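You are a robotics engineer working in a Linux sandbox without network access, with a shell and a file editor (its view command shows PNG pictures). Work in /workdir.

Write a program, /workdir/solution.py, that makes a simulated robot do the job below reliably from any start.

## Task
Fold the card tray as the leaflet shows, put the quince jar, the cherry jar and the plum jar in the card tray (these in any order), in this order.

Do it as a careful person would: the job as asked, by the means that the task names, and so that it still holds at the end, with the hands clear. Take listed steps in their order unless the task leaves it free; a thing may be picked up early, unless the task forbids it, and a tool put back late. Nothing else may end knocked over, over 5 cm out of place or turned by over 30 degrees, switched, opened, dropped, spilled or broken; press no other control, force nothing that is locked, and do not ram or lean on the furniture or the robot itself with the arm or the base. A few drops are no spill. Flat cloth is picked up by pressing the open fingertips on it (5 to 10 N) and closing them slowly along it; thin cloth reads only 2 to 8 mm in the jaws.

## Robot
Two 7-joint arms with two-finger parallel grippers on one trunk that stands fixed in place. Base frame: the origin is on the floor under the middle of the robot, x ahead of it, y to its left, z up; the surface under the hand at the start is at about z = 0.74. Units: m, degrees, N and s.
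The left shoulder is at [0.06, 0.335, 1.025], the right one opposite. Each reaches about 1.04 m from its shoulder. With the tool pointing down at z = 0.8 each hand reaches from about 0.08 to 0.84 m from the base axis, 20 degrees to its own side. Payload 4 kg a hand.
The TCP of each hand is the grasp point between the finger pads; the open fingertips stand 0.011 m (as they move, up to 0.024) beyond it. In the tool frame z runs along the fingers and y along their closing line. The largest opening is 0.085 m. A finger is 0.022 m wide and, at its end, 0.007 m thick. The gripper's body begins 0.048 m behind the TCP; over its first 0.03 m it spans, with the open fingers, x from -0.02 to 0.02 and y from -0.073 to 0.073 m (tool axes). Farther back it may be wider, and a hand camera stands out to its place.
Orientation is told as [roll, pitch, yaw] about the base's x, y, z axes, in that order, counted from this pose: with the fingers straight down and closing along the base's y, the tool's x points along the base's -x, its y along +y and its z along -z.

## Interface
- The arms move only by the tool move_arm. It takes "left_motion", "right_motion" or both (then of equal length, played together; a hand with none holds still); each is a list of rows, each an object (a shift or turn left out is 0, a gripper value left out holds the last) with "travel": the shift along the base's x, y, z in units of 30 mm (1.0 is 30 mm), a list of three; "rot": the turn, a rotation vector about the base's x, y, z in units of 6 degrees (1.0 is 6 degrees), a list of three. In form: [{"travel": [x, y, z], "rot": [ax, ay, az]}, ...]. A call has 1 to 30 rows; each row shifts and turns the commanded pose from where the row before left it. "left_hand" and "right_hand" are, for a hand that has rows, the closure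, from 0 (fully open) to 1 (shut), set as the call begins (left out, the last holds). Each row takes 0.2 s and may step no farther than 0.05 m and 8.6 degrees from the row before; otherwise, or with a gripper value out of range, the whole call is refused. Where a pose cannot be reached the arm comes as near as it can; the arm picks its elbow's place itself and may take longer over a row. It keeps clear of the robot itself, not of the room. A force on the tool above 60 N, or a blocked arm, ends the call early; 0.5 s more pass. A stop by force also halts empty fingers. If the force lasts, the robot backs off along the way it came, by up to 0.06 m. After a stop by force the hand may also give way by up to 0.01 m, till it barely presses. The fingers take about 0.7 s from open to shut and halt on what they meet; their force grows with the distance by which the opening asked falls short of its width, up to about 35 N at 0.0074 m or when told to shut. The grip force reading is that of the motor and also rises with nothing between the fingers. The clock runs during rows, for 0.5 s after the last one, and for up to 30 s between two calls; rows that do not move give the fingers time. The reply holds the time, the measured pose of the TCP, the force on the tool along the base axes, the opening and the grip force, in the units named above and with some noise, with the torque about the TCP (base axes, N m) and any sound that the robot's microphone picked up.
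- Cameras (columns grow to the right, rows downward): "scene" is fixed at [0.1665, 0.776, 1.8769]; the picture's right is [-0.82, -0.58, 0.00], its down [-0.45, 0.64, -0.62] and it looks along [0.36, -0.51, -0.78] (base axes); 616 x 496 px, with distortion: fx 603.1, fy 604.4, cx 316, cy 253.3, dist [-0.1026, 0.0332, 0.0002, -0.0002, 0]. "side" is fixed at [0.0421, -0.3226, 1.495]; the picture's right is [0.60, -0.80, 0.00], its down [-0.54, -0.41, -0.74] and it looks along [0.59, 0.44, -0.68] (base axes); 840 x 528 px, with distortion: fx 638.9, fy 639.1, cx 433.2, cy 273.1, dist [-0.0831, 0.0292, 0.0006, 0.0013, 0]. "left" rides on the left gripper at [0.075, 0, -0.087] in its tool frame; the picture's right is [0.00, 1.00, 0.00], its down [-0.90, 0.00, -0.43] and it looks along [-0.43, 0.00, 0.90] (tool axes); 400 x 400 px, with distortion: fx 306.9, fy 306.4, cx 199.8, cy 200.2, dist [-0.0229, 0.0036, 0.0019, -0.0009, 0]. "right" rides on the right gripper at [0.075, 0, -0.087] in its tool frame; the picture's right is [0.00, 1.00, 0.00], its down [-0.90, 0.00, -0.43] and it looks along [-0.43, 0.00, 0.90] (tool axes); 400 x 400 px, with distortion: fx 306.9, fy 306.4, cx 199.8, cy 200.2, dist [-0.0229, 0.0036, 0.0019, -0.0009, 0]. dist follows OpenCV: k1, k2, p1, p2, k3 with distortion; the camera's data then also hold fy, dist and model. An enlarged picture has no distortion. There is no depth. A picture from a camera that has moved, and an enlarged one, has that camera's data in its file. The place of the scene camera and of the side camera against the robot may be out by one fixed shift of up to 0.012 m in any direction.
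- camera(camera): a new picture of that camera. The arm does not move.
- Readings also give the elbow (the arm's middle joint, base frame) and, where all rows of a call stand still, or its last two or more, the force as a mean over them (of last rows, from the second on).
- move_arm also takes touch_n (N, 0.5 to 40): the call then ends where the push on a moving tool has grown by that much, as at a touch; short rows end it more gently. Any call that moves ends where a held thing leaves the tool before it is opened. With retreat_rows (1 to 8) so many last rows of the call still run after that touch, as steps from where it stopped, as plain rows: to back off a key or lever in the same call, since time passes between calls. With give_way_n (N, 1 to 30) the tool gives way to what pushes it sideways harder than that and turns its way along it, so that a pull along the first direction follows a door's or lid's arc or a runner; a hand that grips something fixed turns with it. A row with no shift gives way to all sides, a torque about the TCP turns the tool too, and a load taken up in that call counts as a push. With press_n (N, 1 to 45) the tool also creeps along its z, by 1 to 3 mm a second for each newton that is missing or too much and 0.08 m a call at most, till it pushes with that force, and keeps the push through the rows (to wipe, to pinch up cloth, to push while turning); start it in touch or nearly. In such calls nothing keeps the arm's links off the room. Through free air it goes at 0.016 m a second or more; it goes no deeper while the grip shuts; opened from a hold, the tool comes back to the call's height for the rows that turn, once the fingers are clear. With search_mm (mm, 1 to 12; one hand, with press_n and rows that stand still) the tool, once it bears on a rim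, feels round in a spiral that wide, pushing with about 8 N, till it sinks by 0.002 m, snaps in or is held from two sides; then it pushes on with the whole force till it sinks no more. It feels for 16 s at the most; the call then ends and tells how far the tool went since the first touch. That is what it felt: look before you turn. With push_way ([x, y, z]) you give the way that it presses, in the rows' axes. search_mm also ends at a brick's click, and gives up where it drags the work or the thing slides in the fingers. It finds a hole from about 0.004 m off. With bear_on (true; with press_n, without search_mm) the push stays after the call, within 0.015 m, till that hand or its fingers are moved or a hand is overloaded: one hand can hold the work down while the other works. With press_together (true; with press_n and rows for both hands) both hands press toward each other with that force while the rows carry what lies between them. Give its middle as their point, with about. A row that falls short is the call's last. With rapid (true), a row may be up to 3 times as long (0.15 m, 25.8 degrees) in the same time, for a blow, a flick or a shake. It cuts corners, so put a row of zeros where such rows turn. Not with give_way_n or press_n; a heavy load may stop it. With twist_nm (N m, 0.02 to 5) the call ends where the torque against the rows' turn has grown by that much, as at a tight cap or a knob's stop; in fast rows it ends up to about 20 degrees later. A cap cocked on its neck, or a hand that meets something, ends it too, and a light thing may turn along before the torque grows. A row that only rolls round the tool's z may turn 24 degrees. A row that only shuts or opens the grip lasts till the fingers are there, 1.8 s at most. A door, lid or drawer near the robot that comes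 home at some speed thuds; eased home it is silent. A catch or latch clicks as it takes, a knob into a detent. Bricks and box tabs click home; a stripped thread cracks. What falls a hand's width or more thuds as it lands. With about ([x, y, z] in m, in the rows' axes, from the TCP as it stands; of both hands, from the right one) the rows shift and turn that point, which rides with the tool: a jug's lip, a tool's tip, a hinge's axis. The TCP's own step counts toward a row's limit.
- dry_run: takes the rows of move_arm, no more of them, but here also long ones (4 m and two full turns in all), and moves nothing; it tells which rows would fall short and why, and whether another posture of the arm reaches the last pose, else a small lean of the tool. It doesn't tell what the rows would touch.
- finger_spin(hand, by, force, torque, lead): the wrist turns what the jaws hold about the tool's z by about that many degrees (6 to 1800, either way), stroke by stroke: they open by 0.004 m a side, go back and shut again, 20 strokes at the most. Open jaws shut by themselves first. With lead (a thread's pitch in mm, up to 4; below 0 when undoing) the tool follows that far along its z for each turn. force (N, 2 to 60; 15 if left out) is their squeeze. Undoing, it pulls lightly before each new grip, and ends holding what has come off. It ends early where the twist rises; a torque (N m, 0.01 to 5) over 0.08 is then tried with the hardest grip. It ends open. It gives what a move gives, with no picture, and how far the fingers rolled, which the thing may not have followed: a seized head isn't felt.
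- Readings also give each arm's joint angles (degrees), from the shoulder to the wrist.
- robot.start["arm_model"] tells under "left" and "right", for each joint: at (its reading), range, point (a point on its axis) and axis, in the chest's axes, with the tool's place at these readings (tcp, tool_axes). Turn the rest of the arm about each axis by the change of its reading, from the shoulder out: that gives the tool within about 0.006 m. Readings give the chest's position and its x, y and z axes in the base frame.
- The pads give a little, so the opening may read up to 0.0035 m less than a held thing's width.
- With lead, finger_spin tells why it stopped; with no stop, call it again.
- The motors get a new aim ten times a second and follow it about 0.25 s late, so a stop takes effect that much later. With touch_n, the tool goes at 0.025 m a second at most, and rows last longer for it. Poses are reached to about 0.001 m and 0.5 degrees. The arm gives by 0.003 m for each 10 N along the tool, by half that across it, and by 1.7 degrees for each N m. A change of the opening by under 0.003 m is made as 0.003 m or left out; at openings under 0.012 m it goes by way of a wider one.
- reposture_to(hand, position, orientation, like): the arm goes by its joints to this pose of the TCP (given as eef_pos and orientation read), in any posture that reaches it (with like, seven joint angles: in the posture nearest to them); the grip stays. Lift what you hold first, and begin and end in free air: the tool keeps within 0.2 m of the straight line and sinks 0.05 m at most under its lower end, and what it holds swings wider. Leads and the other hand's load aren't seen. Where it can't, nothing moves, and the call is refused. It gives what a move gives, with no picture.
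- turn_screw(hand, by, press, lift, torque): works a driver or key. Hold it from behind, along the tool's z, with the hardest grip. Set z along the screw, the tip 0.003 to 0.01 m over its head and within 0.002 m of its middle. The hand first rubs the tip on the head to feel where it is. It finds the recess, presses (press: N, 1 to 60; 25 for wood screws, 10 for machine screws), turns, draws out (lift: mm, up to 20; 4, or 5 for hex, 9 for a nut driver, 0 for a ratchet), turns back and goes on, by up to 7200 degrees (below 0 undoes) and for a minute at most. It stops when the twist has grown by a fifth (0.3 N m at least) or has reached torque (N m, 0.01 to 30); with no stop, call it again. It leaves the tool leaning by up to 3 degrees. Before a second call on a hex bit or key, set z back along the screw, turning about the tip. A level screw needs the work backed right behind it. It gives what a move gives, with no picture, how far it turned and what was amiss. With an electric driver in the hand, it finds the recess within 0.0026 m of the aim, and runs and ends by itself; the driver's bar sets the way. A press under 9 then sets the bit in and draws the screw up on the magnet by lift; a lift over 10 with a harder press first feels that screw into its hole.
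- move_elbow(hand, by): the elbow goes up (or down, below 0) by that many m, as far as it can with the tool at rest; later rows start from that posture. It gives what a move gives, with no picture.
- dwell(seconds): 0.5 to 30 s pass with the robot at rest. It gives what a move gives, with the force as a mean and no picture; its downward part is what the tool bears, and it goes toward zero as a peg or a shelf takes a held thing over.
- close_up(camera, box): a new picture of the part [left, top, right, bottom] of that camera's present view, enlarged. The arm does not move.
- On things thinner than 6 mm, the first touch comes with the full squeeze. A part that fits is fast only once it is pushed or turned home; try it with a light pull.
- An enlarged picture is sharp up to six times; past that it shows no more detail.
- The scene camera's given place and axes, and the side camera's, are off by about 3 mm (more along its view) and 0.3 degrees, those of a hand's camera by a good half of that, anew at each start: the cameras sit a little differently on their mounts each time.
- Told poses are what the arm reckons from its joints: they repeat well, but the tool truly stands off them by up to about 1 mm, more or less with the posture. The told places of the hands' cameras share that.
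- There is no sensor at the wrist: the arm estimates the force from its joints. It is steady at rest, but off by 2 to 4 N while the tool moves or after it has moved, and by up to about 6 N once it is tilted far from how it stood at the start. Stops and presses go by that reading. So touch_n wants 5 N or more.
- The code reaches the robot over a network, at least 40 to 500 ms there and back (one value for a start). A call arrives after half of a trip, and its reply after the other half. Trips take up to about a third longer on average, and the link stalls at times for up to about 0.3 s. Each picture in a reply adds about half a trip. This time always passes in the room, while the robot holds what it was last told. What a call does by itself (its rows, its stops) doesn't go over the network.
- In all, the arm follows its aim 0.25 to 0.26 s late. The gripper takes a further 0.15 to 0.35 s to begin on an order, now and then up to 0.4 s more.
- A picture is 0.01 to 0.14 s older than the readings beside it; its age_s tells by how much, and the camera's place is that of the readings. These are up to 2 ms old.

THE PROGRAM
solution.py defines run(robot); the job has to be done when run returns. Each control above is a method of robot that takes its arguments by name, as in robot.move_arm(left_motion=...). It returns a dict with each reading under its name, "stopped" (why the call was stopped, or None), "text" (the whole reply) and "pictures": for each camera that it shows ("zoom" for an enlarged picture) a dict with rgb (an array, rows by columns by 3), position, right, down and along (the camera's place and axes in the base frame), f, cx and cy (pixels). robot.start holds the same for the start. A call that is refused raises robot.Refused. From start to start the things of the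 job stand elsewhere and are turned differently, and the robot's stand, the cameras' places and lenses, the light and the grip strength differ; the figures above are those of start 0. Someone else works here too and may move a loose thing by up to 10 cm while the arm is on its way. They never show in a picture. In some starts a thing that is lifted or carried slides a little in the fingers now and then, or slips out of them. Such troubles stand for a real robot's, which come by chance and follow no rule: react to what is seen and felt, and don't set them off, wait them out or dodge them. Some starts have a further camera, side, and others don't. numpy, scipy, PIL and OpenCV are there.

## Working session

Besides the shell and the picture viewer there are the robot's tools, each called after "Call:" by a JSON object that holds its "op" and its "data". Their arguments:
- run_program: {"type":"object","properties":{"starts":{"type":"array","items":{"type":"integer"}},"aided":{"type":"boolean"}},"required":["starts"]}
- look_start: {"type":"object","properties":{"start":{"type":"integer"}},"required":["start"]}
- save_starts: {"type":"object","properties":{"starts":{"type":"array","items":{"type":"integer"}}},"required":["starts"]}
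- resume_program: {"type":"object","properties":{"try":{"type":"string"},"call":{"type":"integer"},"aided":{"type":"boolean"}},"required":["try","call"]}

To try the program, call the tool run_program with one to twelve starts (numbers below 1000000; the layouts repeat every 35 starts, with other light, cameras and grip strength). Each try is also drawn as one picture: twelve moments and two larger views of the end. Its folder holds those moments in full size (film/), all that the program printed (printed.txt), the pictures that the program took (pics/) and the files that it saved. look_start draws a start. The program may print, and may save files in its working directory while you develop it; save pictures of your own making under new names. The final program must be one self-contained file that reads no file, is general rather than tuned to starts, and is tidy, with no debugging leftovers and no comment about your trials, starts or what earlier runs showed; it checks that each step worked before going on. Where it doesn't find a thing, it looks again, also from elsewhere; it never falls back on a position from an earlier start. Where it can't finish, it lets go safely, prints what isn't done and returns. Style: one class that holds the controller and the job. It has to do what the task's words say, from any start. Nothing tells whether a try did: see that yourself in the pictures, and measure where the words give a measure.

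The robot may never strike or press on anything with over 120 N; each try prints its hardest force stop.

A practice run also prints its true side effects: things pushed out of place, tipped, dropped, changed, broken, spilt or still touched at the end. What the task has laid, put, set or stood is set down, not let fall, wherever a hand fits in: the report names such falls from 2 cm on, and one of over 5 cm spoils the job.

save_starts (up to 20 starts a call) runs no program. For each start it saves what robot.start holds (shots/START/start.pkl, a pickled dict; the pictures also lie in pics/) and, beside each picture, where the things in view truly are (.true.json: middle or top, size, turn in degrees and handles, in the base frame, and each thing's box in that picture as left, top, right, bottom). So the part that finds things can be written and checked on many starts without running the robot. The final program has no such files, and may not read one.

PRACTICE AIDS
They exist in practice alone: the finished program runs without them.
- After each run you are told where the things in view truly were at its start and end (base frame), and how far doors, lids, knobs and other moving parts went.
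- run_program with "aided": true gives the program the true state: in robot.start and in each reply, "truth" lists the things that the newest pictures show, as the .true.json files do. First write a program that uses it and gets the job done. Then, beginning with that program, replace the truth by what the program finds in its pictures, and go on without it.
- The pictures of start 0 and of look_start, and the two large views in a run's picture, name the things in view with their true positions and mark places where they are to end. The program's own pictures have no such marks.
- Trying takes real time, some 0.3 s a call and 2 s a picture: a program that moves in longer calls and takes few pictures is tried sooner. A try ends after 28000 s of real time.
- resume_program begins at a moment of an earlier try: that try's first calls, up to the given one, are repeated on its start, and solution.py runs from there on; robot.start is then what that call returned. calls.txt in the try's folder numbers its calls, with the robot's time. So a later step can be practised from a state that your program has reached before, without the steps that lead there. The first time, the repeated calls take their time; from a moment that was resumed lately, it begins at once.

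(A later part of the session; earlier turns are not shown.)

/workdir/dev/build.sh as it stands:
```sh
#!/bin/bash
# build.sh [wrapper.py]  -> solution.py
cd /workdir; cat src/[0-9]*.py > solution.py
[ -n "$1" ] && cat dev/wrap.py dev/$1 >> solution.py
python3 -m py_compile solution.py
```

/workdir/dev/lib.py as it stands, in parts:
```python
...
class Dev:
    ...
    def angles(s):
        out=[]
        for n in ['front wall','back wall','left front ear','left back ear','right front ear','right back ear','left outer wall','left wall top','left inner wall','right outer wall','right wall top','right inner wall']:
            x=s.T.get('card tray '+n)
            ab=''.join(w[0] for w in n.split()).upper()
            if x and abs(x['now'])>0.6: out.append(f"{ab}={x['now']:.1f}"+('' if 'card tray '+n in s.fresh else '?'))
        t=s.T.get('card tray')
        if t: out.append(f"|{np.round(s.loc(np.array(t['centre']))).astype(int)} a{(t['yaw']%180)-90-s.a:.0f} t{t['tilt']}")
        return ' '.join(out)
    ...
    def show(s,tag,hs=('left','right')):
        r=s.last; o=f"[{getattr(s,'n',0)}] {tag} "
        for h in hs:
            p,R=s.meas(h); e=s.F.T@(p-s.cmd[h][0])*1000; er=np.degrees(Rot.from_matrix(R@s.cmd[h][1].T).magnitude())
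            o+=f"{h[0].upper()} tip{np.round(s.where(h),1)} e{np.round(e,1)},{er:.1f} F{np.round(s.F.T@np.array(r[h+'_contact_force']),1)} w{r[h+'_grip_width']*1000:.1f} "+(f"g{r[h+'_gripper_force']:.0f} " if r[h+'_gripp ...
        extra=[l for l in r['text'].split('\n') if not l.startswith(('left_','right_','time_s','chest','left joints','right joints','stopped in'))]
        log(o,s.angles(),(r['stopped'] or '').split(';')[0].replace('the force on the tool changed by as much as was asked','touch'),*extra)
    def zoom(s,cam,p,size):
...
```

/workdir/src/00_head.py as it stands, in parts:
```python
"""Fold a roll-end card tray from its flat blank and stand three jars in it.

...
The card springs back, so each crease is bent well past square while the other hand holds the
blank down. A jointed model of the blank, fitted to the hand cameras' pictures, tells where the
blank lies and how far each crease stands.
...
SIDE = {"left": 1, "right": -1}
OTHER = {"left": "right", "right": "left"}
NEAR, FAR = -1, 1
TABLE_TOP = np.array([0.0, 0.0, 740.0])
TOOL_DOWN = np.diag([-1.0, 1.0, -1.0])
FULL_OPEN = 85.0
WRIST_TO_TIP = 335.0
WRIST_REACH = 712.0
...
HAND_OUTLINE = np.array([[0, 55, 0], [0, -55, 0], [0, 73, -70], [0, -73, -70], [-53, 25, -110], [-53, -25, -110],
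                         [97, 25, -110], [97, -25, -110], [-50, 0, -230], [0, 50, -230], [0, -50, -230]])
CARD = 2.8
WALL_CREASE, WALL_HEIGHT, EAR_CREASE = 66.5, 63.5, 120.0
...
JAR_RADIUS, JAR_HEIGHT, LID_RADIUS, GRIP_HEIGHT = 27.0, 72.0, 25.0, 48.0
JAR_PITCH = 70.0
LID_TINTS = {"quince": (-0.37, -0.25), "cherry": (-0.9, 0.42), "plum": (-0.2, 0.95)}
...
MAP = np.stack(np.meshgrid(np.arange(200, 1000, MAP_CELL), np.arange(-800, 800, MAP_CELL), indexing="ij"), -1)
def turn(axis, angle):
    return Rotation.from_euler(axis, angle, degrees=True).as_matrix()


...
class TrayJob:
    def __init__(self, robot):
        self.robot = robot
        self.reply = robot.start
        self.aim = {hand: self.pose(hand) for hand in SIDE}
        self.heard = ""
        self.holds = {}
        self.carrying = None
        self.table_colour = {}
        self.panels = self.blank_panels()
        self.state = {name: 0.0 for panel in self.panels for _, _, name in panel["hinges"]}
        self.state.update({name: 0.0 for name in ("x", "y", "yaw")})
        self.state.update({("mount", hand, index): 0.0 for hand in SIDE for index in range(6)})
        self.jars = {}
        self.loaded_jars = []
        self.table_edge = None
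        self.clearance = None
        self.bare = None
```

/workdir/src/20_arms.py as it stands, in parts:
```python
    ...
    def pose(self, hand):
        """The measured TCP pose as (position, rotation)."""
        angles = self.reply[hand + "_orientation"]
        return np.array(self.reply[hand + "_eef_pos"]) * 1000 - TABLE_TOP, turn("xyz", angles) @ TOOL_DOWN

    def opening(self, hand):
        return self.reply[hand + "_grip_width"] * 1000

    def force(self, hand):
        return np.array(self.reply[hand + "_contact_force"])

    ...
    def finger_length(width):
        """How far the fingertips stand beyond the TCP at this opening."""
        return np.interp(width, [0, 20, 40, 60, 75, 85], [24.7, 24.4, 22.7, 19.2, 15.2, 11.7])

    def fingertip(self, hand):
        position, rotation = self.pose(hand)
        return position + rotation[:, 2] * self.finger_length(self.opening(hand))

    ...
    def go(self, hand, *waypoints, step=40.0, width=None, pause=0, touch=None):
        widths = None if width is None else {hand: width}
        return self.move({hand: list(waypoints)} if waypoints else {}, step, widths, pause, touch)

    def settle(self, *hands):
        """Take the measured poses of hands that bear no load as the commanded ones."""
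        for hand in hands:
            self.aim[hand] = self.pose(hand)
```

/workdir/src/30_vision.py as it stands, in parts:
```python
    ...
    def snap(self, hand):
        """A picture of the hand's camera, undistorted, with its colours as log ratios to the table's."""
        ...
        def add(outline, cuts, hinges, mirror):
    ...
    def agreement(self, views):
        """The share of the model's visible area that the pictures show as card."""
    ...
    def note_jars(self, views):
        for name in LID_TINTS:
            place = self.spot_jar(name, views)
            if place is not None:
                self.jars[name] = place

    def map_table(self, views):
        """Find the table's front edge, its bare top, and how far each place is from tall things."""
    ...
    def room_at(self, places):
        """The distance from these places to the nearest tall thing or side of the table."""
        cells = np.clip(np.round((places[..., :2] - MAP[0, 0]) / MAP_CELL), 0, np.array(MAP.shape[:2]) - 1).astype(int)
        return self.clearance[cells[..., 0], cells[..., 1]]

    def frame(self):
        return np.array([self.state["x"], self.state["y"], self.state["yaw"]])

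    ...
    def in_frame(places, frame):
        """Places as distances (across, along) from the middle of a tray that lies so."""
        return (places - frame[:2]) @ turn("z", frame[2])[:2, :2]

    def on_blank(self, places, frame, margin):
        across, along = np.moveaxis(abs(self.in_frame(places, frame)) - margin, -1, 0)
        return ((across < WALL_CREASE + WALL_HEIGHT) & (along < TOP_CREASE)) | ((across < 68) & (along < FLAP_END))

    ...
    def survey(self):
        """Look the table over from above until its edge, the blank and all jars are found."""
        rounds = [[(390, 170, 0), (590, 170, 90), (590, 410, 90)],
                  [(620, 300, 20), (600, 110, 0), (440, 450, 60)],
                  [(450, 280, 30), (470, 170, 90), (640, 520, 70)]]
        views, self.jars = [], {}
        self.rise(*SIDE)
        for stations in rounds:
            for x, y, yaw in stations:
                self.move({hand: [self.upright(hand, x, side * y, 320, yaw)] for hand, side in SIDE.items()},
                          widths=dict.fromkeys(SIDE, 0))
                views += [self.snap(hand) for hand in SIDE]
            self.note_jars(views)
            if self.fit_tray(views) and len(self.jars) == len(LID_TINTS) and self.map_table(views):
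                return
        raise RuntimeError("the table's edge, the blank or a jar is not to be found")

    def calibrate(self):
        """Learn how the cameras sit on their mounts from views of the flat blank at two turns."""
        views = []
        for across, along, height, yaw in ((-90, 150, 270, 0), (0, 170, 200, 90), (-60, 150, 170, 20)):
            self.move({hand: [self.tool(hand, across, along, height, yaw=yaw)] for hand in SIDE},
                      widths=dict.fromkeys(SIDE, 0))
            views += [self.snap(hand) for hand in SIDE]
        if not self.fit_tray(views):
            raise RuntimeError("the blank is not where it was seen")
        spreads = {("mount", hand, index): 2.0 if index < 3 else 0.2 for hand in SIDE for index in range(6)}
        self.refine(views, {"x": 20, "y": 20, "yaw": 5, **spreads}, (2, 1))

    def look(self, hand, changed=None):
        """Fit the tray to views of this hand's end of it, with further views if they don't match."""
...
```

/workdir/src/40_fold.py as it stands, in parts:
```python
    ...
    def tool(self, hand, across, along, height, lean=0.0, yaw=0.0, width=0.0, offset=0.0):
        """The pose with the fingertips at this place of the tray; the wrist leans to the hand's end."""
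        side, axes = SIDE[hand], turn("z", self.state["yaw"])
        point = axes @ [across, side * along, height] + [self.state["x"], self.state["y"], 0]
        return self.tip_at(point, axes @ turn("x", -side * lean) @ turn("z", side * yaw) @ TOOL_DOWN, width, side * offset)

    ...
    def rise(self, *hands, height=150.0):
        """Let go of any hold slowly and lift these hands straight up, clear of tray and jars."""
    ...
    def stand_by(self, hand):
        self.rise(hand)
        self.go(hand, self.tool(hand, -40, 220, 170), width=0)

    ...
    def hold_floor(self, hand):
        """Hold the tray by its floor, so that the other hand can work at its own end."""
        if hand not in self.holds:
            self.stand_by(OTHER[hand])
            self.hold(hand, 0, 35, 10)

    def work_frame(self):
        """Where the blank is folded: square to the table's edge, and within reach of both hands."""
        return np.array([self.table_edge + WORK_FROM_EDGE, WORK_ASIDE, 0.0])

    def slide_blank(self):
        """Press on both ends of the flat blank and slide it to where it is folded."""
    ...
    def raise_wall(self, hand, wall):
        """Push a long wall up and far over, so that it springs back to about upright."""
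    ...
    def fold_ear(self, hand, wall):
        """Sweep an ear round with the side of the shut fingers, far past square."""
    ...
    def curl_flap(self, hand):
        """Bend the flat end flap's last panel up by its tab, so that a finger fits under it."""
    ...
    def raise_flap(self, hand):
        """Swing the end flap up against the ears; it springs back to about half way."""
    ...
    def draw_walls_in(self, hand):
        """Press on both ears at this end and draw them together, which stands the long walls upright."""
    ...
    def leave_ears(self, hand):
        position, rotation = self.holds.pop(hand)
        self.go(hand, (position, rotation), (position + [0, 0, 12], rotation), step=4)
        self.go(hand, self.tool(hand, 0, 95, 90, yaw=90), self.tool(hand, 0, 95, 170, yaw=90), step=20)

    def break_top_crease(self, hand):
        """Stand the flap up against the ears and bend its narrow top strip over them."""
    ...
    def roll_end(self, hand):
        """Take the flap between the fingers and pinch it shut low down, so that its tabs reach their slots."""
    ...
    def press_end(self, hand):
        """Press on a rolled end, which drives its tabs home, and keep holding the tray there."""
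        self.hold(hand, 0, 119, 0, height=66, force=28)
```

```bash
cd /workdir; cat > src/50_jars.py <<'E'
    # ------------------------------------------------------------------ jars

    def spare_reach(self, hand, tcp, rotation):
        """How much farther the arm could stretch in this pose."""
        shoulder = (np.array(self.robot.start["arm_model"][hand]["point"][1]) + self.reply["chest position"]) * 1000
        wrist = tcp - rotation[:, 2] * (WRIST_TO_TIP - self.finger_length(0))
        return WRIST_REACH - np.linalg.norm(wrist + TABLE_TOP - shoulder, axis=-1)

    def grasp_margin(self, hand, name, place, rotation):
        """The least room, to things around and to the end of the arm's reach, for taking a jar so."""
        tcp = np.r_[place, GRIP_HEIGHT]
        outline = tcp + HAND_OUTLINE @ rotation.T
        margins = [self.room_at(outline).min() - 10, self.spare_reach(hand, tcp, rotation),
                   self.spare_reach(hand, tcp - 100 * rotation[:, 2], rotation)]
        low = outline[outline[:, 2] < JAR_HEIGHT + 10, :2]
        for other, there in self.jars.items():
            if other != name:
                margins.append(np.linalg.norm(low - there, axis=1).min() - JAR_RADIUS - 8)
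        return min(margins)

    def choose_grasp(self, hand, name, place):
        """The tool's turn for taking a jar: upright if that fits, else leaning toward the robot."""
        choices = []
        for lean in (0, 12, 24, 34):
            for yaw in (60, 90, 30, 10):
                rotation = turn("z", SIDE[hand] * yaw) @ turn("y", -lean) @ TOOL_DOWN
                choices.append((min(self.grasp_margin(hand, name, place, rotation), 10) - 0.05 * lean, rotation))
        return max(choices, key=lambda choice: choice[0])[1]

    def hand_for(self, place):
        return "left" if place[1] > self.state["y"] / 2 else "right"

    def in_the_way(self, places, margin=0.0):
        """Whether jars at these places would hinder the sliding or the folding of the blank."""
        start, goal = self.frame(), self.frame() if self.blank_placed() else self.work_frame()
        across, along = np.moveaxis(abs(self.in_frame(places, goal)) - margin, -1, 0)
        hinders = ((across < 68) & (along < 405)) | ((across < 200) & (along < 275))
        for share in np.linspace(0, 1, 12):
            hinders |= self.on_blank(places, start + (goal - start) * share, JAR_RADIUS + 8 + margin)
        return hinders

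    def parking_place(self, hand, name):
        """The nearest free and handy place on the table that this jar can go to in a straight line."""
        start, places = self.jars[name], MAP[::4, ::4].reshape(-1, 2)
        tcps = np.c_[places, np.full(len(places), GRIP_HEIGHT + 100)]
        good = (ndimage.binary_erosion(self.bare, np.ones((45, 45)))[::4, ::4].ravel() & ~self.in_the_way(places, 15)
                & (self.room_at(places) > 85) & (self.spare_reach(hand, tcps, TOOL_DOWN) > 15)
                & (SIDE[hand] * (places[:, 1] - self.state["y"]) > 0))
        places = places[good]
        if not len(places):
            raise RuntimeError(f"there is no free place for the {name} jar")
        ways = start + (places - start) * np.linspace(0, 1, 25)[:, None, None]
        costs = np.linalg.norm(places - start, axis=1)
        costs += 20 * np.maximum(min(self.room_at(start), 75) - self.room_at(ways).min(0), 0)
        blocked = np.zeros(len(places), bool)
        for other, there in self.jars.items():
            if other != name:
                gaps = np.linalg.norm(ways - there, axis=-1)
                costs += 1000 * (gaps[-1] < 105)
                blocked |= gaps.min(0) < min(gaps[0, 0] - 3, 92)
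        best = np.argmin(costs + 150 * blocked)
        return places[best], blocked[best]

    def take_jar(self, hand, name):
        """Find the jar again from just above it, and close the fingers on it."""
        self.rise(hand)
        for _ in range(5):
            place = self.jars[name]
            rotation = self.choose_grasp(hand, name, place)
            tcp, back = np.r_[place, GRIP_HEIGHT], -rotation[:, 2]
            self.go(hand, (tcp + 120 * back, rotation), (tcp + 85 * back, rotation), width=FULL_OPEN, pause=1)
            self.settle(hand)
            seen = self.spot_jar(name, [self.snap(hand)])
            if seen is None:
                raise RuntimeError(f"the {name} jar is not where it was")
            self.jars[name] = seen
            if np.linalg.norm(seen - place) < 12:
                break
            if self.hand_for(seen) != hand:
                raise RuntimeError(f"the {name} jar has been moved out of this hand's reach")
        tcp = np.r_[self.jars[name], GRIP_HEIGHT]
        self.go(hand, (tcp + 60 * back, rotation))
        if self.go(hand, (tcp, rotation), step=8, touch=10):
            raise RuntimeError(f"the fingers met something on their way to the {name} jar")
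        self.go(hand, width=0, pause=5)
        if abs(self.opening(hand) - 2 * JAR_RADIUS) > 6:
            raise RuntimeError(f"the fingers have not closed on the {name} jar")
        self.carrying = hand

    def carry(self, hand, *waypoints, **options):
        touched = self.go(hand, *waypoints, **{"step": 20, **options})
        if self.opening(hand) < 2 * JAR_RADIUS - 10:
            raise RuntimeError("the jar has slipped out of the fingers")
        return touched

    def let_go(self, hand, width=FULL_OPEN):
        self.carrying = None
        self.go(hand, width=width, pause=4)
        position, rotation = self.aim[hand]
        self.go(hand, (position - 60 * rotation[:, 2], rotation), step=12)
        self.rise(hand)

    def park_jar(self, name):
        """Stand a jar aside, where it is out of the way and easy to take again."""
        hand = self.hand_for(self.jars[name])
        if hand in self.holds or OTHER[hand] not in self.holds:
            self.stand_by(OTHER[hand])
        self.take_jar(hand, name)
        place, blocked = self.parking_place(hand, name)
        tcp, rotation = self.aim[hand]
        lift = JAR_HEIGHT + 20 if blocked else 22
        self.carry(hand, (tcp + [0, 0, lift], rotation), (np.r_[place, GRIP_HEIGHT + lift], rotation))
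        self.carry(hand, (np.r_[place, GRIP_HEIGHT - 6], rotation), step=4, touch=7)
        self.let_go(hand)
        self.jars[name] = place
        seen = self.spot_jar(name, [self.snap(hand)])
        if seen is None:
            raise RuntimeError(f"the {name} jar does not stand where it was put")
        self.jars[name] = seen

    def in_tray(self, name):
        across, along = abs(self.in_frame(self.jars[name], self.frame()))
        return across < WALL_CREASE - JAR_RADIUS + 5 and along < 115 - JAR_RADIUS + 5

    def free_berth(self, name):
        """How far along the tray this jar goes: the jars keep the order in which they stand."""
        alongs = {other: self.in_frame(place, self.frame())[1] for other, place in self.jars.items()}
        berths = [-JAR_PITCH, 0.0, JAR_PITCH]
        for other in filter(self.in_tray, self.jars):
            berths.remove(min(berths, key=lambda berth: abs(berth - alongs[other])))
        waiting = sorted((other for other in self.jars if not self.in_tray(other)), key=alongs.get)
        return berths[waiting.index(name)]

    def load_jar(self, name):
        """Lift a jar over the wall and set it down on the tray's floor."""
        hand = self.hand_for(self.jars[name])
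        if self.choose_grasp(hand, name, self.jars[name])[2, 2] > -0.99:
            return self.park_jar(name)
        self.stand_by(OTHER[hand])
        berth = self.free_berth(name)

        def over_berth(height):
            return self.tool(hand, 0, SIDE[hand] * berth, GRIP_HEIGHT + height - self.finger_length(0), yaw=90)

        self.take_jar(hand, name)
        tcp, rotation = self.aim[hand]
        lift = JAR_HEIGHT + 22
        self.carry(hand, (tcp + [0, 0, lift], rotation), over_berth(lift))
        self.carry(hand, over_berth(CARD - 6), step=4, touch=7)
        if self.pose(hand)[0][2] > GRIP_HEIGHT + 35:
            raise RuntimeError(f"the {name} jar met something on its way into the tray")
        self.let_go(hand, 72)
        del self.jars[name]
        self.look(hand)
        self.note_jars([self.snap(hand)])
        if name not in self.jars:
            raise RuntimeError(f"the {name} jar does not stand where it was put")

E
cat > src/60_job.py <<'E'
    # ------------------------------------------------------------------ the job

    def blank_placed(self):
        if max(self.state["wall", NEAR], self.state["wall", FAR]) > 8:
            return True
        return np.all(abs(self.frame() - self.work_frame()) < [10, 15, 4])

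    def place_blank(self):
        self.calibrate()
        if not self.blank_placed():
            self.slide_blank()
            self.stand_by("right")
            self.look("left")

    def raise_walls(self, hand):
        self.hold_floor(OTHER[hand])
        self.look(hand)
        for wall in (FAR, NEAR):
            if self.state["wall", wall] < 62:
                self.raise_wall(hand, wall)
        self.look(hand, {("wall", wall): (0, 100) for wall in (NEAR, FAR)})

    def fold_ears(self, hand):
        self.take_over(hand)
        for wall in (NEAR, FAR):
            if self.state["ear", hand, wall] < 60:
                self.fold_ear(hand, wall)
        self.look(hand, {("ear", hand, wall): (0, 100) for wall in (NEAR, FAR)})

    def take_over(self, hand):
        """Have the other hand hold the floor, and look where that leaves the tray."""
        if OTHER[hand] not in self.holds:
            self.hold_floor(OTHER[hand])
            self.look(hand)

    def lift_end(self, hand):
        self.take_over(hand)
        if self.state["inner", hand] < 14:
            self.curl_flap(hand)
        if self.state["inner", hand] >= 14:
            self.raise_flap(hand)

    def lock_end(self, hand):
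        """Roll one end over its ears and drive its tabs into the floor."""
        helper = OTHER[hand]
        first = helper not in self.locked
        if first:
            self.stand_by(hand)
            self.look(helper)
            self.draw_walls_in(helper)
            self.look(hand, {("wall", wall): (60, 100) for wall in (NEAR, FAR)})
        else:
            if helper not in self.holds:
                self.stand_by(hand)
                self.press_end(helper)
            self.look(hand)
        if self.state["top", hand] + self.state["inner", hand] < 60:
            self.break_top_crease(hand)
        self.heard = ""
        if not self.roll_end(hand):
            raise RuntimeError(f"the {hand} end did not close between the fingers")
        self.look(hand, {("outer", hand): (40, 90)})
        if self.state["outer", hand] < 84:
            raise RuntimeError(f"the {hand} end has sprung open")
        self.press_end(hand)
        if "click" in self.heard:
            self.locked.add(hand)
        if first:
            self.leave_ears(helper)

    def next_step(self):
        """The first thing that is not done yet, as (what it is, method, arguments); None at the end."""
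        state = self.state
        if self.lost:
            return "look the table over", self.survey, ()
        if len(self.locked) < 2:
            for name in sorted(self.jars, key=lambda name: -abs(self.jars[name][1] - state["y"])):
                if self.in_the_way(self.jars[name]):
                    return f"move the {name} jar aside", self.park_jar, (name,)
            if not (self.calibrated and self.blank_placed()):
                return "slide the blank into place", self.place_blank, ()
            for wall, word in ((FAR, "far"), (NEAR, "near")):
                if state["wall", wall] < 9:
                    return f"crease the {word} wall", self.break_wall_crease, ("left", wall)
            if min(state["wall", NEAR], state["wall", FAR]) < 62:
                return "raise the long walls", self.raise_walls, ("left",)
            for hand in ("left", "right"):
                if min(state["ear", hand, NEAR], state["ear", hand, FAR]) < 60:
                    return f"fold the {hand} ears in", self.fold_ears, (hand,)
            for hand in ("right", "left"):
                if state["outer", hand] < 30:
                    return f"raise the {hand} end wall", self.lift_end, (hand,)
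            for hand in ("left", "right"):
                if hand not in self.locked:
                    return f"roll and lock the {hand} end", self.lock_end, (hand,)
        waiting = [name for name in self.jars if not self.in_tray(name)]
        if waiting:
            name = min(waiting, key=lambda name: abs(self.free_berth(name)))
            return f"put the {name} jar in the tray", self.load_jar, (name,)
        return None

    def withdraw(self):
        """Get both hands off whatever they touch."""
        self.rise(*SIDE, height=200)

    def run(self):
        tries = {}
        while (step := self.next_step()) is not None:
            words, method, arguments = step
            tries[words] = tries.get(words, 0) + 1
            if tries[words] > 2:
                print("Not done, nor anything after it:", words)
                break
            try:
                method(*arguments)
            except (RuntimeError, self.robot.Refused) as trouble:
                print(f"Could not {words}: {trouble}")
                break
        self.withdraw()


def run(robot):
    TrayJob(robot).run()
E
python3 - <<'E'
import re
p='/workdir/src/00_head.py'; s=open(p).read()
s=s.replace("        self.loaded_jars = []\n","        self.locked = set()\n        self.lost = True\n        self.calibrated = False\n"); open(p,'w').write(s)
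p='/workdir/src/30_vision.py'; s=open(p).read()
s=s.replace("""self.map_table(views):
                return
""","""self.map_table(views):
                self.lost = False
                return
""").replace("""**spreads}, (2, 1))
""","""**spreads}, (2, 1))
        self.calibrated = True
"""); open(p,'w').write(s)
p='/workdir/src/60_job.py'; s=open(p).read()
s=s.replace("""        self.calibrate()
""","""        if not self.calibrated:
            self.calibrate()
"""); open(p,'w').write(s)
E
cat > dev/wrap.py <<'E'


# ======================= practice wrapper
import pickle, time, sys
np.set_printoptions(precision=1, suppress=True, linewidth=250)
def log(*a):
    with open('log.txt','a') as f: print(*a,file=f)
ORDER=[('wall',-1),('wall',1),('ear','left',-1),('ear','left',1),('ear','right',-1),('ear','right',1),('outer','left'),('top','left'),('inner','left'),('outer','right'),('top','right'),('inner','right')]
ABB=dict(zip(ORDER,'NW FW LNE LFE RNE RFE LO LT LI RO RT RI'.split()))
class Spy:
    def __init__(s,robot,job): s._r=robot; s._j=job; s.start=robot.start; s.Refused=robot.Refused; s.n=0
    def __getattr__(s,k):
        f=getattr(s._r,k)
        def g(**a):
            r=f(**a); s.n+=1; s._j.note(r)
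            if k=='camera': s._j.shots.append((a['camera'],dict(r['pictures'][a['camera']])))
            return r
        return g
class DevJob(TrayJob):
    def __init__(s,robot):
        s.T={}; s.fresh=set(); s.shots=[]; s.t0=time.time()
        TrayJob.__init__(s,Spy(robot,s)); s.note(robot.start)
    def note(s,r):
        t=r.get('truth')
        if t:
            if isinstance(t,dict): t=t['things']
            s.fresh={x['name'] for x in t}; s.T.update({x['name']:x for x in t})
    def truth(s):
        T=s.T
        if 'card tray' not in T: return {}
        t=T['card tray']; flip=t['yaw']>0
        o={'x':t['centre'][0]*1000,'y':t['centre'][1]*1000,'yaw':t['yaw']%180-90,'z':t['centre'][2]*1000-740,'tilt':t['tilt']}
        W={-1:'back' if flip else 'front',1:'front' if flip else 'back'}; H={h:OTHER[h] if flip else h for h in SIDE}
        for k in ORDER:
            n='card tray '+(f'{W[k[1]]} wall' if k[0]=='wall' else f'{H[k[1]]} {W[k[2]]} ear' if k[0]=='ear' else H[k[1]]+{'outer':' outer wall','top':' wall top','inner':' inner wall'}[k[0]])
            if n in T: o[k]=T[n]['now']; o['fresh',k]=n in s.fresh
        for j in LID_TINTS:
            if j+' jar' in T: o[j]=np.array(T[j+' jar']['centre'])*1000-TABLE_TOP; o['tilt',j]=T[j+' jar']['tilt']
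        return o
    def tline(s):
        t=s.truth()
        if not t: return ''
        return ' '.join(f"{ABB[k]}={t[k]:.0f}"+('' if t['fresh',k] else '?') for k in ORDER if k in t and abs(t[k])>1)+f" |{t['x']-s.state['x']:.0f},{t['y']-s.state['y']:.0f},{t['z']:.0f} a{t['yaw']-s.state['yaw']:.0f}"+(f" t{t['tilt']}" if t['tilt'] else '')
    def send(s,routes,widths,touch):
        f=sys._getframe(1)
        while f.f_code.co_name in('send','move','go','carry','follow'): f=f.f_back
        try: return TrayJob.send(s,routes,widths,touch)
        finally:
            r=s.reply; F=turn('z',s.state['yaw']); o=f"[{s.robot.n}] {f.f_code.co_name} "
            for h in routes:
                tip=(s.fingertip(h)-[s.state['x'],s.state['y'],0])@F
                o+=f"{h[0].upper()}({tip[0]:.0f},{tip[1]:.0f},{tip[2]:.1f}) F({','.join('%.0f'%x for x in s.force(h)@F)}) "+(f"w{s.opening(h):.0f} " if s.opening(h)>1.5 else '')
            extra=[l for l in r['text'].split('\n') if not l.startswith(('left_','right_','time_s','chest','left joints','right joints','stopped in'))]
            log(o,s.tline(),(r['stopped'] or '').split(';')[0].replace('the force on the tool changed by as much as was asked','touch').replace('the held thing left the tool','LEFT').replace('stopped in ',''),*extra)
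    def fit_tray(s,views,changed=None):
        before=dict(s.state); t=time.time(); ok=TrayJob.fit_tray(s,views,changed); T=s.truth()
        with open('fits.pkl','ab') as f: pickle.dump((s.robot.n,s.shots[-len(views):],before,changed,T,dict(s.state)),f)
        o=f"FIT {ok} ag{s.agreement(views):.3f} {time.time()-t:.1f}s {s.frame()} "
        if T: o+=f"err({s.state['x']-T['x']:.1f},{s.state['y']-T['y']:.1f},{s.state['yaw']-T['yaw']:.1f}) "
        log(o+' '.join(f"{ABB[k]}={s.state[k]:.0f}"+(f"/{T[k]:.0f}" if k in T and abs(T[k]-s.state[k])>2.5 else '') for k in ORDER if abs(s.state[k])>1 or abs(T.get(k,0))>2.5))
        return ok
    def spot_jar(s,name,views):
        p=TrayJob.spot_jar(s,name,views); T=s.truth()
        if p is not None and name in T and np.linalg.norm(p-T[name][:2])>3: log('JARERR',name,p,T[name])
        return p
    def next_step(s):
        st=TrayJob.next_step(s); T=s.truth()
        with open('state.pkl','ab') as f: pickle.dump((s.robot.n,st and st[0],{k:v for k,v in s.__dict__.items() if k in KEEP}),f)
        log('STEP',s.robot.n,f"t={s.reply['time_s']:.0f}/{time.time()-s.t0:.0f}",st and st[0],'edge',s.table_edge,' '.join(f"{j[0]}{p}".replace('. ',' ') for j,p in s.jars.items()),*[f'{j} TILT {T["tilt",j]}' for j in LID_TINTS if T.get(('tilt',j))])
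        return st
    def calibrate(s):
        TrayJob.calibrate(s); T=s.truth()
        log('CAL',*[np.round([s.state['mount',h,i]*(10 if i>2 else 1) for i in range(6)],1) for h in SIDE],T and (round(s.state['x']-T['x'],1),round(s.state['y']-T['y'],1)))
KEEP='aim holds table_colour state jars locked lost calibrated table_edge clearance bare carrying T'.split()
E
cat > dev/full.py <<'E'
def run(robot):
    DevJob(robot).run()
E
dev/build.sh full.py; cat > /workdir/lg <<'E'
#!/bin/bash
# lg RUN [grep-regex] [sed range]
for D in /workdir/runs/$1*/; do echo "## $(basename $D)"; grep -E "${2:-.}" ${D}log.txt | sed -E "s/ +/ /g; s/\[ /[/g; s/-0([,) ])/0\1/g" | cut -c1-${W:-200} | sed -n "${3:-1,\$}p"; done
E
chmod +x lg
```

```text
(no output)
```

```bash
cd /workdir; ls; wc -l src/*.py dev/*.py; cat src/00_head.py src/20_arms.py
```

```text
__pycache__
dev
geo.py
last.sh
lg
lg.sh
pics
runs
shots
solution.py
src
start0
view
    73 src/00_head.py
   121 src/20_arms.py
   350 src/30_vision.py
   261 src/40_fold.py
   158 src/50_jars.py
   124 src/60_job.py
    13 dev/collect.py
    29 dev/colstat.py
    15 dev/e1.py
    21 dev/e10.py
    15 dev/e11.py
    38 dev/e12.py
    27 dev/e13.py
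    17 dev/e14.py
    22 dev/e15.py
    10 dev/e16.py
    22 dev/e17.py
    18 dev/e18.py
    16 dev/e19.py
    19 dev/e2.py
    24 dev/e20.py
    12 dev/e21.py
    41 dev/e22.py
    25 dev/e23.py
    14 dev/e24.py
    13 dev/e25.py
     8 dev/e26.py
     9 dev/e27.py
    10 dev/e28.py
     9 dev/e29.py
    18 dev/e3.py
     6 dev/e30.py
    29 dev/e4.py
    16 dev/e5.py
    18 dev/e6.py
    25 dev/e7.py
    36 dev/e8.py
    12 dev/e9.py
    16 dev/fitk.py
     2 dev/full.py
    16 dev/handview.py
    16 dev/kin.py
   320 dev/lib.py
    16 dev/ortho.py
    21 dev/plan_view.py
    10 dev/res.py
    16 dev/sheet.py
    74 dev/wrap.py
  2201 total
"""Fold a roll-end card tray from its flat blank and stand three jars in it.

Lengths are millimetres and angles degrees. Places are given in the base frame's x and y, with
heights counted from the table. The tray's own axes run across it (away from the robot) and
along it; each hand works at the end on its own side. "near" and "far" are -1 and 1 across.

The card springs back, so each crease is bent well past square while the other hand holds the
blank down. A jointed model of the blank, fitted to the hand cameras' pictures, tells where the
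blank lies and how far each crease stands.
"""
import re

import cv2
import numpy as np
from scipy import ndimage
from scipy.spatial.transform import Rotation

SIDE = {"left": 1, "right": -1}
OTHER = {"left": "right", "right": "left"}
NEAR, FAR = -1, 1
TABLE_TOP = np.array([0.0, 0.0, 740.0])

TOOL_DOWN = np.diag([-1.0, 1.0, -1.0])
FULL_OPEN = 85.0
WRIST_TO_TIP = 335.0
WRIST_REACH = 712.0
JOINT_STIFFNESS = np.array([1500, 1000, 900, 1600, 400, 400, 1500])
HAND_OUTLINE = np.array([[0, 55, 0], [0, -55, 0], [0, 73, -70], [0, -73, -70], [-53, 25, -110], [-53, -25, -110],
                         [97, 25, -110], [97, -25, -110], [-50, 0, -230], [0, 50, -230], [0, -50, -230]])

CARD = 2.8
WALL_CREASE, WALL_HEIGHT, EAR_CREASE = 66.5, 63.5, 120.0
OUTER_CREASE, TOP_CREASE, INNER_CREASE, FLAP_END = 123.3, 186.3, 193.1, 254.0
EAR_OUTLINE = [(127.7, 120), (126.3, 155), (112, 181.5), (69.7, 181.5), (69.7, 120)]
WORK_FROM_EDGE, WORK_ASIDE = 125.0, 70.0

JAR_RADIUS, JAR_HEIGHT, LID_RADIUS, GRIP_HEIGHT = 27.0, 72.0, 25.0, 48.0
JAR_PITCH = 70.0
LID_TINTS = {"quince": (-0.37, -0.25), "cherry": (-0.9, 0.42), "plum": (-0.2, 0.95)}

MAP_CELL = 2.0
MAP = np.stack(np.meshgrid(np.arange(200, 1000, MAP_CELL), np.arange(-800, 800, MAP_CELL), indexing="ij"), -1)


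def turn(axis, angle):
    return Rotation.from_euler(axis, angle, degrees=True).as_matrix()


def cos_sin(angle):
    return np.cos(np.radians(angle)), np.sin(np.radians(angle))


class TrayJob:
    def __init__(self, robot):
        self.robot = robot
        self.reply = robot.start
        self.aim = {hand: self.pose(hand) for hand in SIDE}
        self.heard = ""
        self.holds = {}
        self.carrying = None
        self.table_colour = {}
        self.panels = self.blank_panels()
        self.state = {name: 0.0 for panel in self.panels for _, _, name in panel["hinges"]}
        self.state.update({name: 0.0 for name in ("x", "y", "yaw")})
        self.state.update({("mount", hand, index): 0.0 for hand in SIDE for index in range(6)})
        self.jars = {}
        self.locked = set()
        self.lost = True
        self.calibrated = False
        self.table_edge = None
        self.clearance = None
        self.bare = None

    # ------------------------------------------------------------------ arms

    def pose(self, hand):
        """The measured TCP pose as (position, rotation)."""
        angles = self.reply[hand + "_orientation"]
        return np.array(self.reply[hand + "_eef_pos"]) * 1000 - TABLE_TOP, turn("xyz", angles) @ TOOL_DOWN

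    def opening(self, hand):
        return self.reply[hand + "_grip_width"] * 1000

    def force(self, hand):
        return np.array(self.reply[hand + "_contact_force"])

    @staticmethod
    def finger_length(width):
        """How far the fingertips stand beyond the TCP at this opening."""
        return np.interp(width, [0, 20, 40, 60, 75, 85], [24.7, 24.4, 22.7, 19.2, 15.2, 11.7])

    def fingertip(self, hand):
        position, rotation = self.pose(hand)
        return position + rotation[:, 2] * self.finger_length(self.opening(hand))

    def tip_at(self, point, rotation, width=0.0, offset=0.0):
        """The TCP pose that puts the fingertips, or a point offset along their closing line, there."""
        return np.asarray(point) - rotation @ [0, offset, self.finger_length(width)], rotation

    def loaded(self, hand, pose, push, width=0.0):
        """The pose to command so that the yielding arm stands at this pose while it pushes so."""
        model = self.robot.start["arm_model"][hand]
        changes = np.radians(np.array(self.reply[hand + "_joint angles"]) - model["at"])
        spin, shift, points, axes = np.eye(3), np.zeros(3), [], []
        for point, axis, change in zip(np.array(model["point"]), np.array(model["axis"]), changes):
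            points.append(spin @ point + shift)
            axes.append(spin @ axis)
            joint = Rotation.from_rotvec(axis * change).as_matrix()
            spin, shift = spin @ joint, shift + spin @ (point - joint @ point)
        arms = spin @ model["tcp"] + shift - np.array(points)
        jacobian = np.vstack([np.cross(axes, arms).T, np.transpose(axes)])
        position, rotation = pose
        along, force = rotation[:, 2], -np.asarray(push, float)
        torque = np.cross(along * self.finger_length(width) / 1000, force)
        give = jacobian @ (jacobian.T @ np.r_[force, torque] / JOINT_STIFFNESS)
        sag = give[:3] * 1000 + 0.11 * force + 0.15 * along * (along @ force)
        return position - sag, Rotation.from_rotvec(-give[3:] - 0.008 * torque).as_matrix() @ rotation

    @staticmethod
    def subdivide(start, waypoints, step):
        """Poses from start through the waypoints, close enough together to be one row each."""
        route = []
        for goal in waypoints:
            shift = goal[0] - start[0]
            spin = Rotation.from_matrix(goal[1] @ start[1].T).as_rotvec()
            count = int(np.ceil(max(np.linalg.norm(shift) / step, np.degrees(np.linalg.norm(spin)) / 8, 1)))
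            for part in np.arange(1, count + 1) / count:
                route.append((start[0] + shift * part, Rotation.from_rotvec(spin * part).as_matrix() @ start[1]))
            start = goal
        return route

    def send(self, routes, widths, touch):
        """One move_arm call along these routes; returns why it stopped, if it did."""
        call = {} if touch is None else {"touch_n": touch}
        for hand, route in routes.items():
            rows = []
            for position, rotation in route:
                spin = Rotation.from_matrix(rotation @ self.aim[hand][1].T).as_rotvec()
                rows.append({"travel": ((position - self.aim[hand][0]) / 30).tolist(),
                             "rot": (np.degrees(spin) / 6).tolist()})
                self.aim[hand] = position, rotation
            call[hand + "_motion"] = rows
            if hand in widths:
                call[hand + "_hand"] = float(np.clip(1 - widths[hand] / FULL_OPEN, 0, 1))
        self.reply = self.robot.move_arm(**call)
        self.heard += " ".join(re.findall(r"heard:.*", self.reply["text"]))
        if self.reply["stopped"]:
            self.settle(*SIDE)
        for hand in routes:
            if hand + " hand out of reach" in self.reply["text"]:
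                self.settle(hand)
                raise RuntimeError(f"the {hand} hand fell short of a pose")
        return self.reply["stopped"]

    def move(self, paths, step=40.0, widths=None, pause=0, touch=None):
        """Lead the hands through their waypoints together; True if a touch ended the move.

        A stop lets both arms go slack. Where it only means that springy card has left the
        fingers, the move goes on and the other hand takes up its hold again.
        """
        widths = widths or {}
        paths = {**{hand: [self.aim[hand]] for hand in widths}, **paths}
        before = dict(self.aim)
        routes = {hand: self.subdivide(self.aim[hand], path, step) for hand, path in paths.items()}
        length = max(map(len, routes.values())) + pause
        routes = {hand: route + route[-1:] * (length - len(route)) for hand, route in routes.items()}
        for _ in range(length + 5):
            stop = self.send({hand: route[:30] for hand, route in routes.items()}, widths, touch)
            if not stop:
                routes = {hand: route[30:] for hand, route in routes.items()}
                if not any(routes.values()):
                    return False
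            elif "left the tool" in stop and not self.carrying:
                row = re.search(r"row (\d+)", stop)
                done = min(int(row.group(1)) if row else 30, max(map(len, routes.values()))) - 1
                rest = {hand: routes[hand][done:] if hand in routes else [before[hand]] for hand in SIDE}
                routes = {hand: self.subdivide(self.aim[hand], path, 45) for hand, path in rest.items()}
                length = max(map(len, routes.values())) + 1
                routes = {hand: route + route[-1:] * (length - len(route)) for hand, route in routes.items()}
            elif touch is not None and "as much as was asked" in stop:
                return True
            else:
                raise RuntimeError("a move was stopped: " + stop)
        raise RuntimeError("a move kept being stopped")

    def go(self, hand, *waypoints, step=40.0, width=None, pause=0, touch=None):
        widths = None if width is None else {hand: width}
        return self.move({hand: list(waypoints)} if waypoints else {}, step, widths, pause, touch)

    def settle(self, *hands):
        """Take the measured poses of hands that bear no load as the commanded ones."""
        for hand in hands:
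            self.aim[hand] = self.pose(hand)
```

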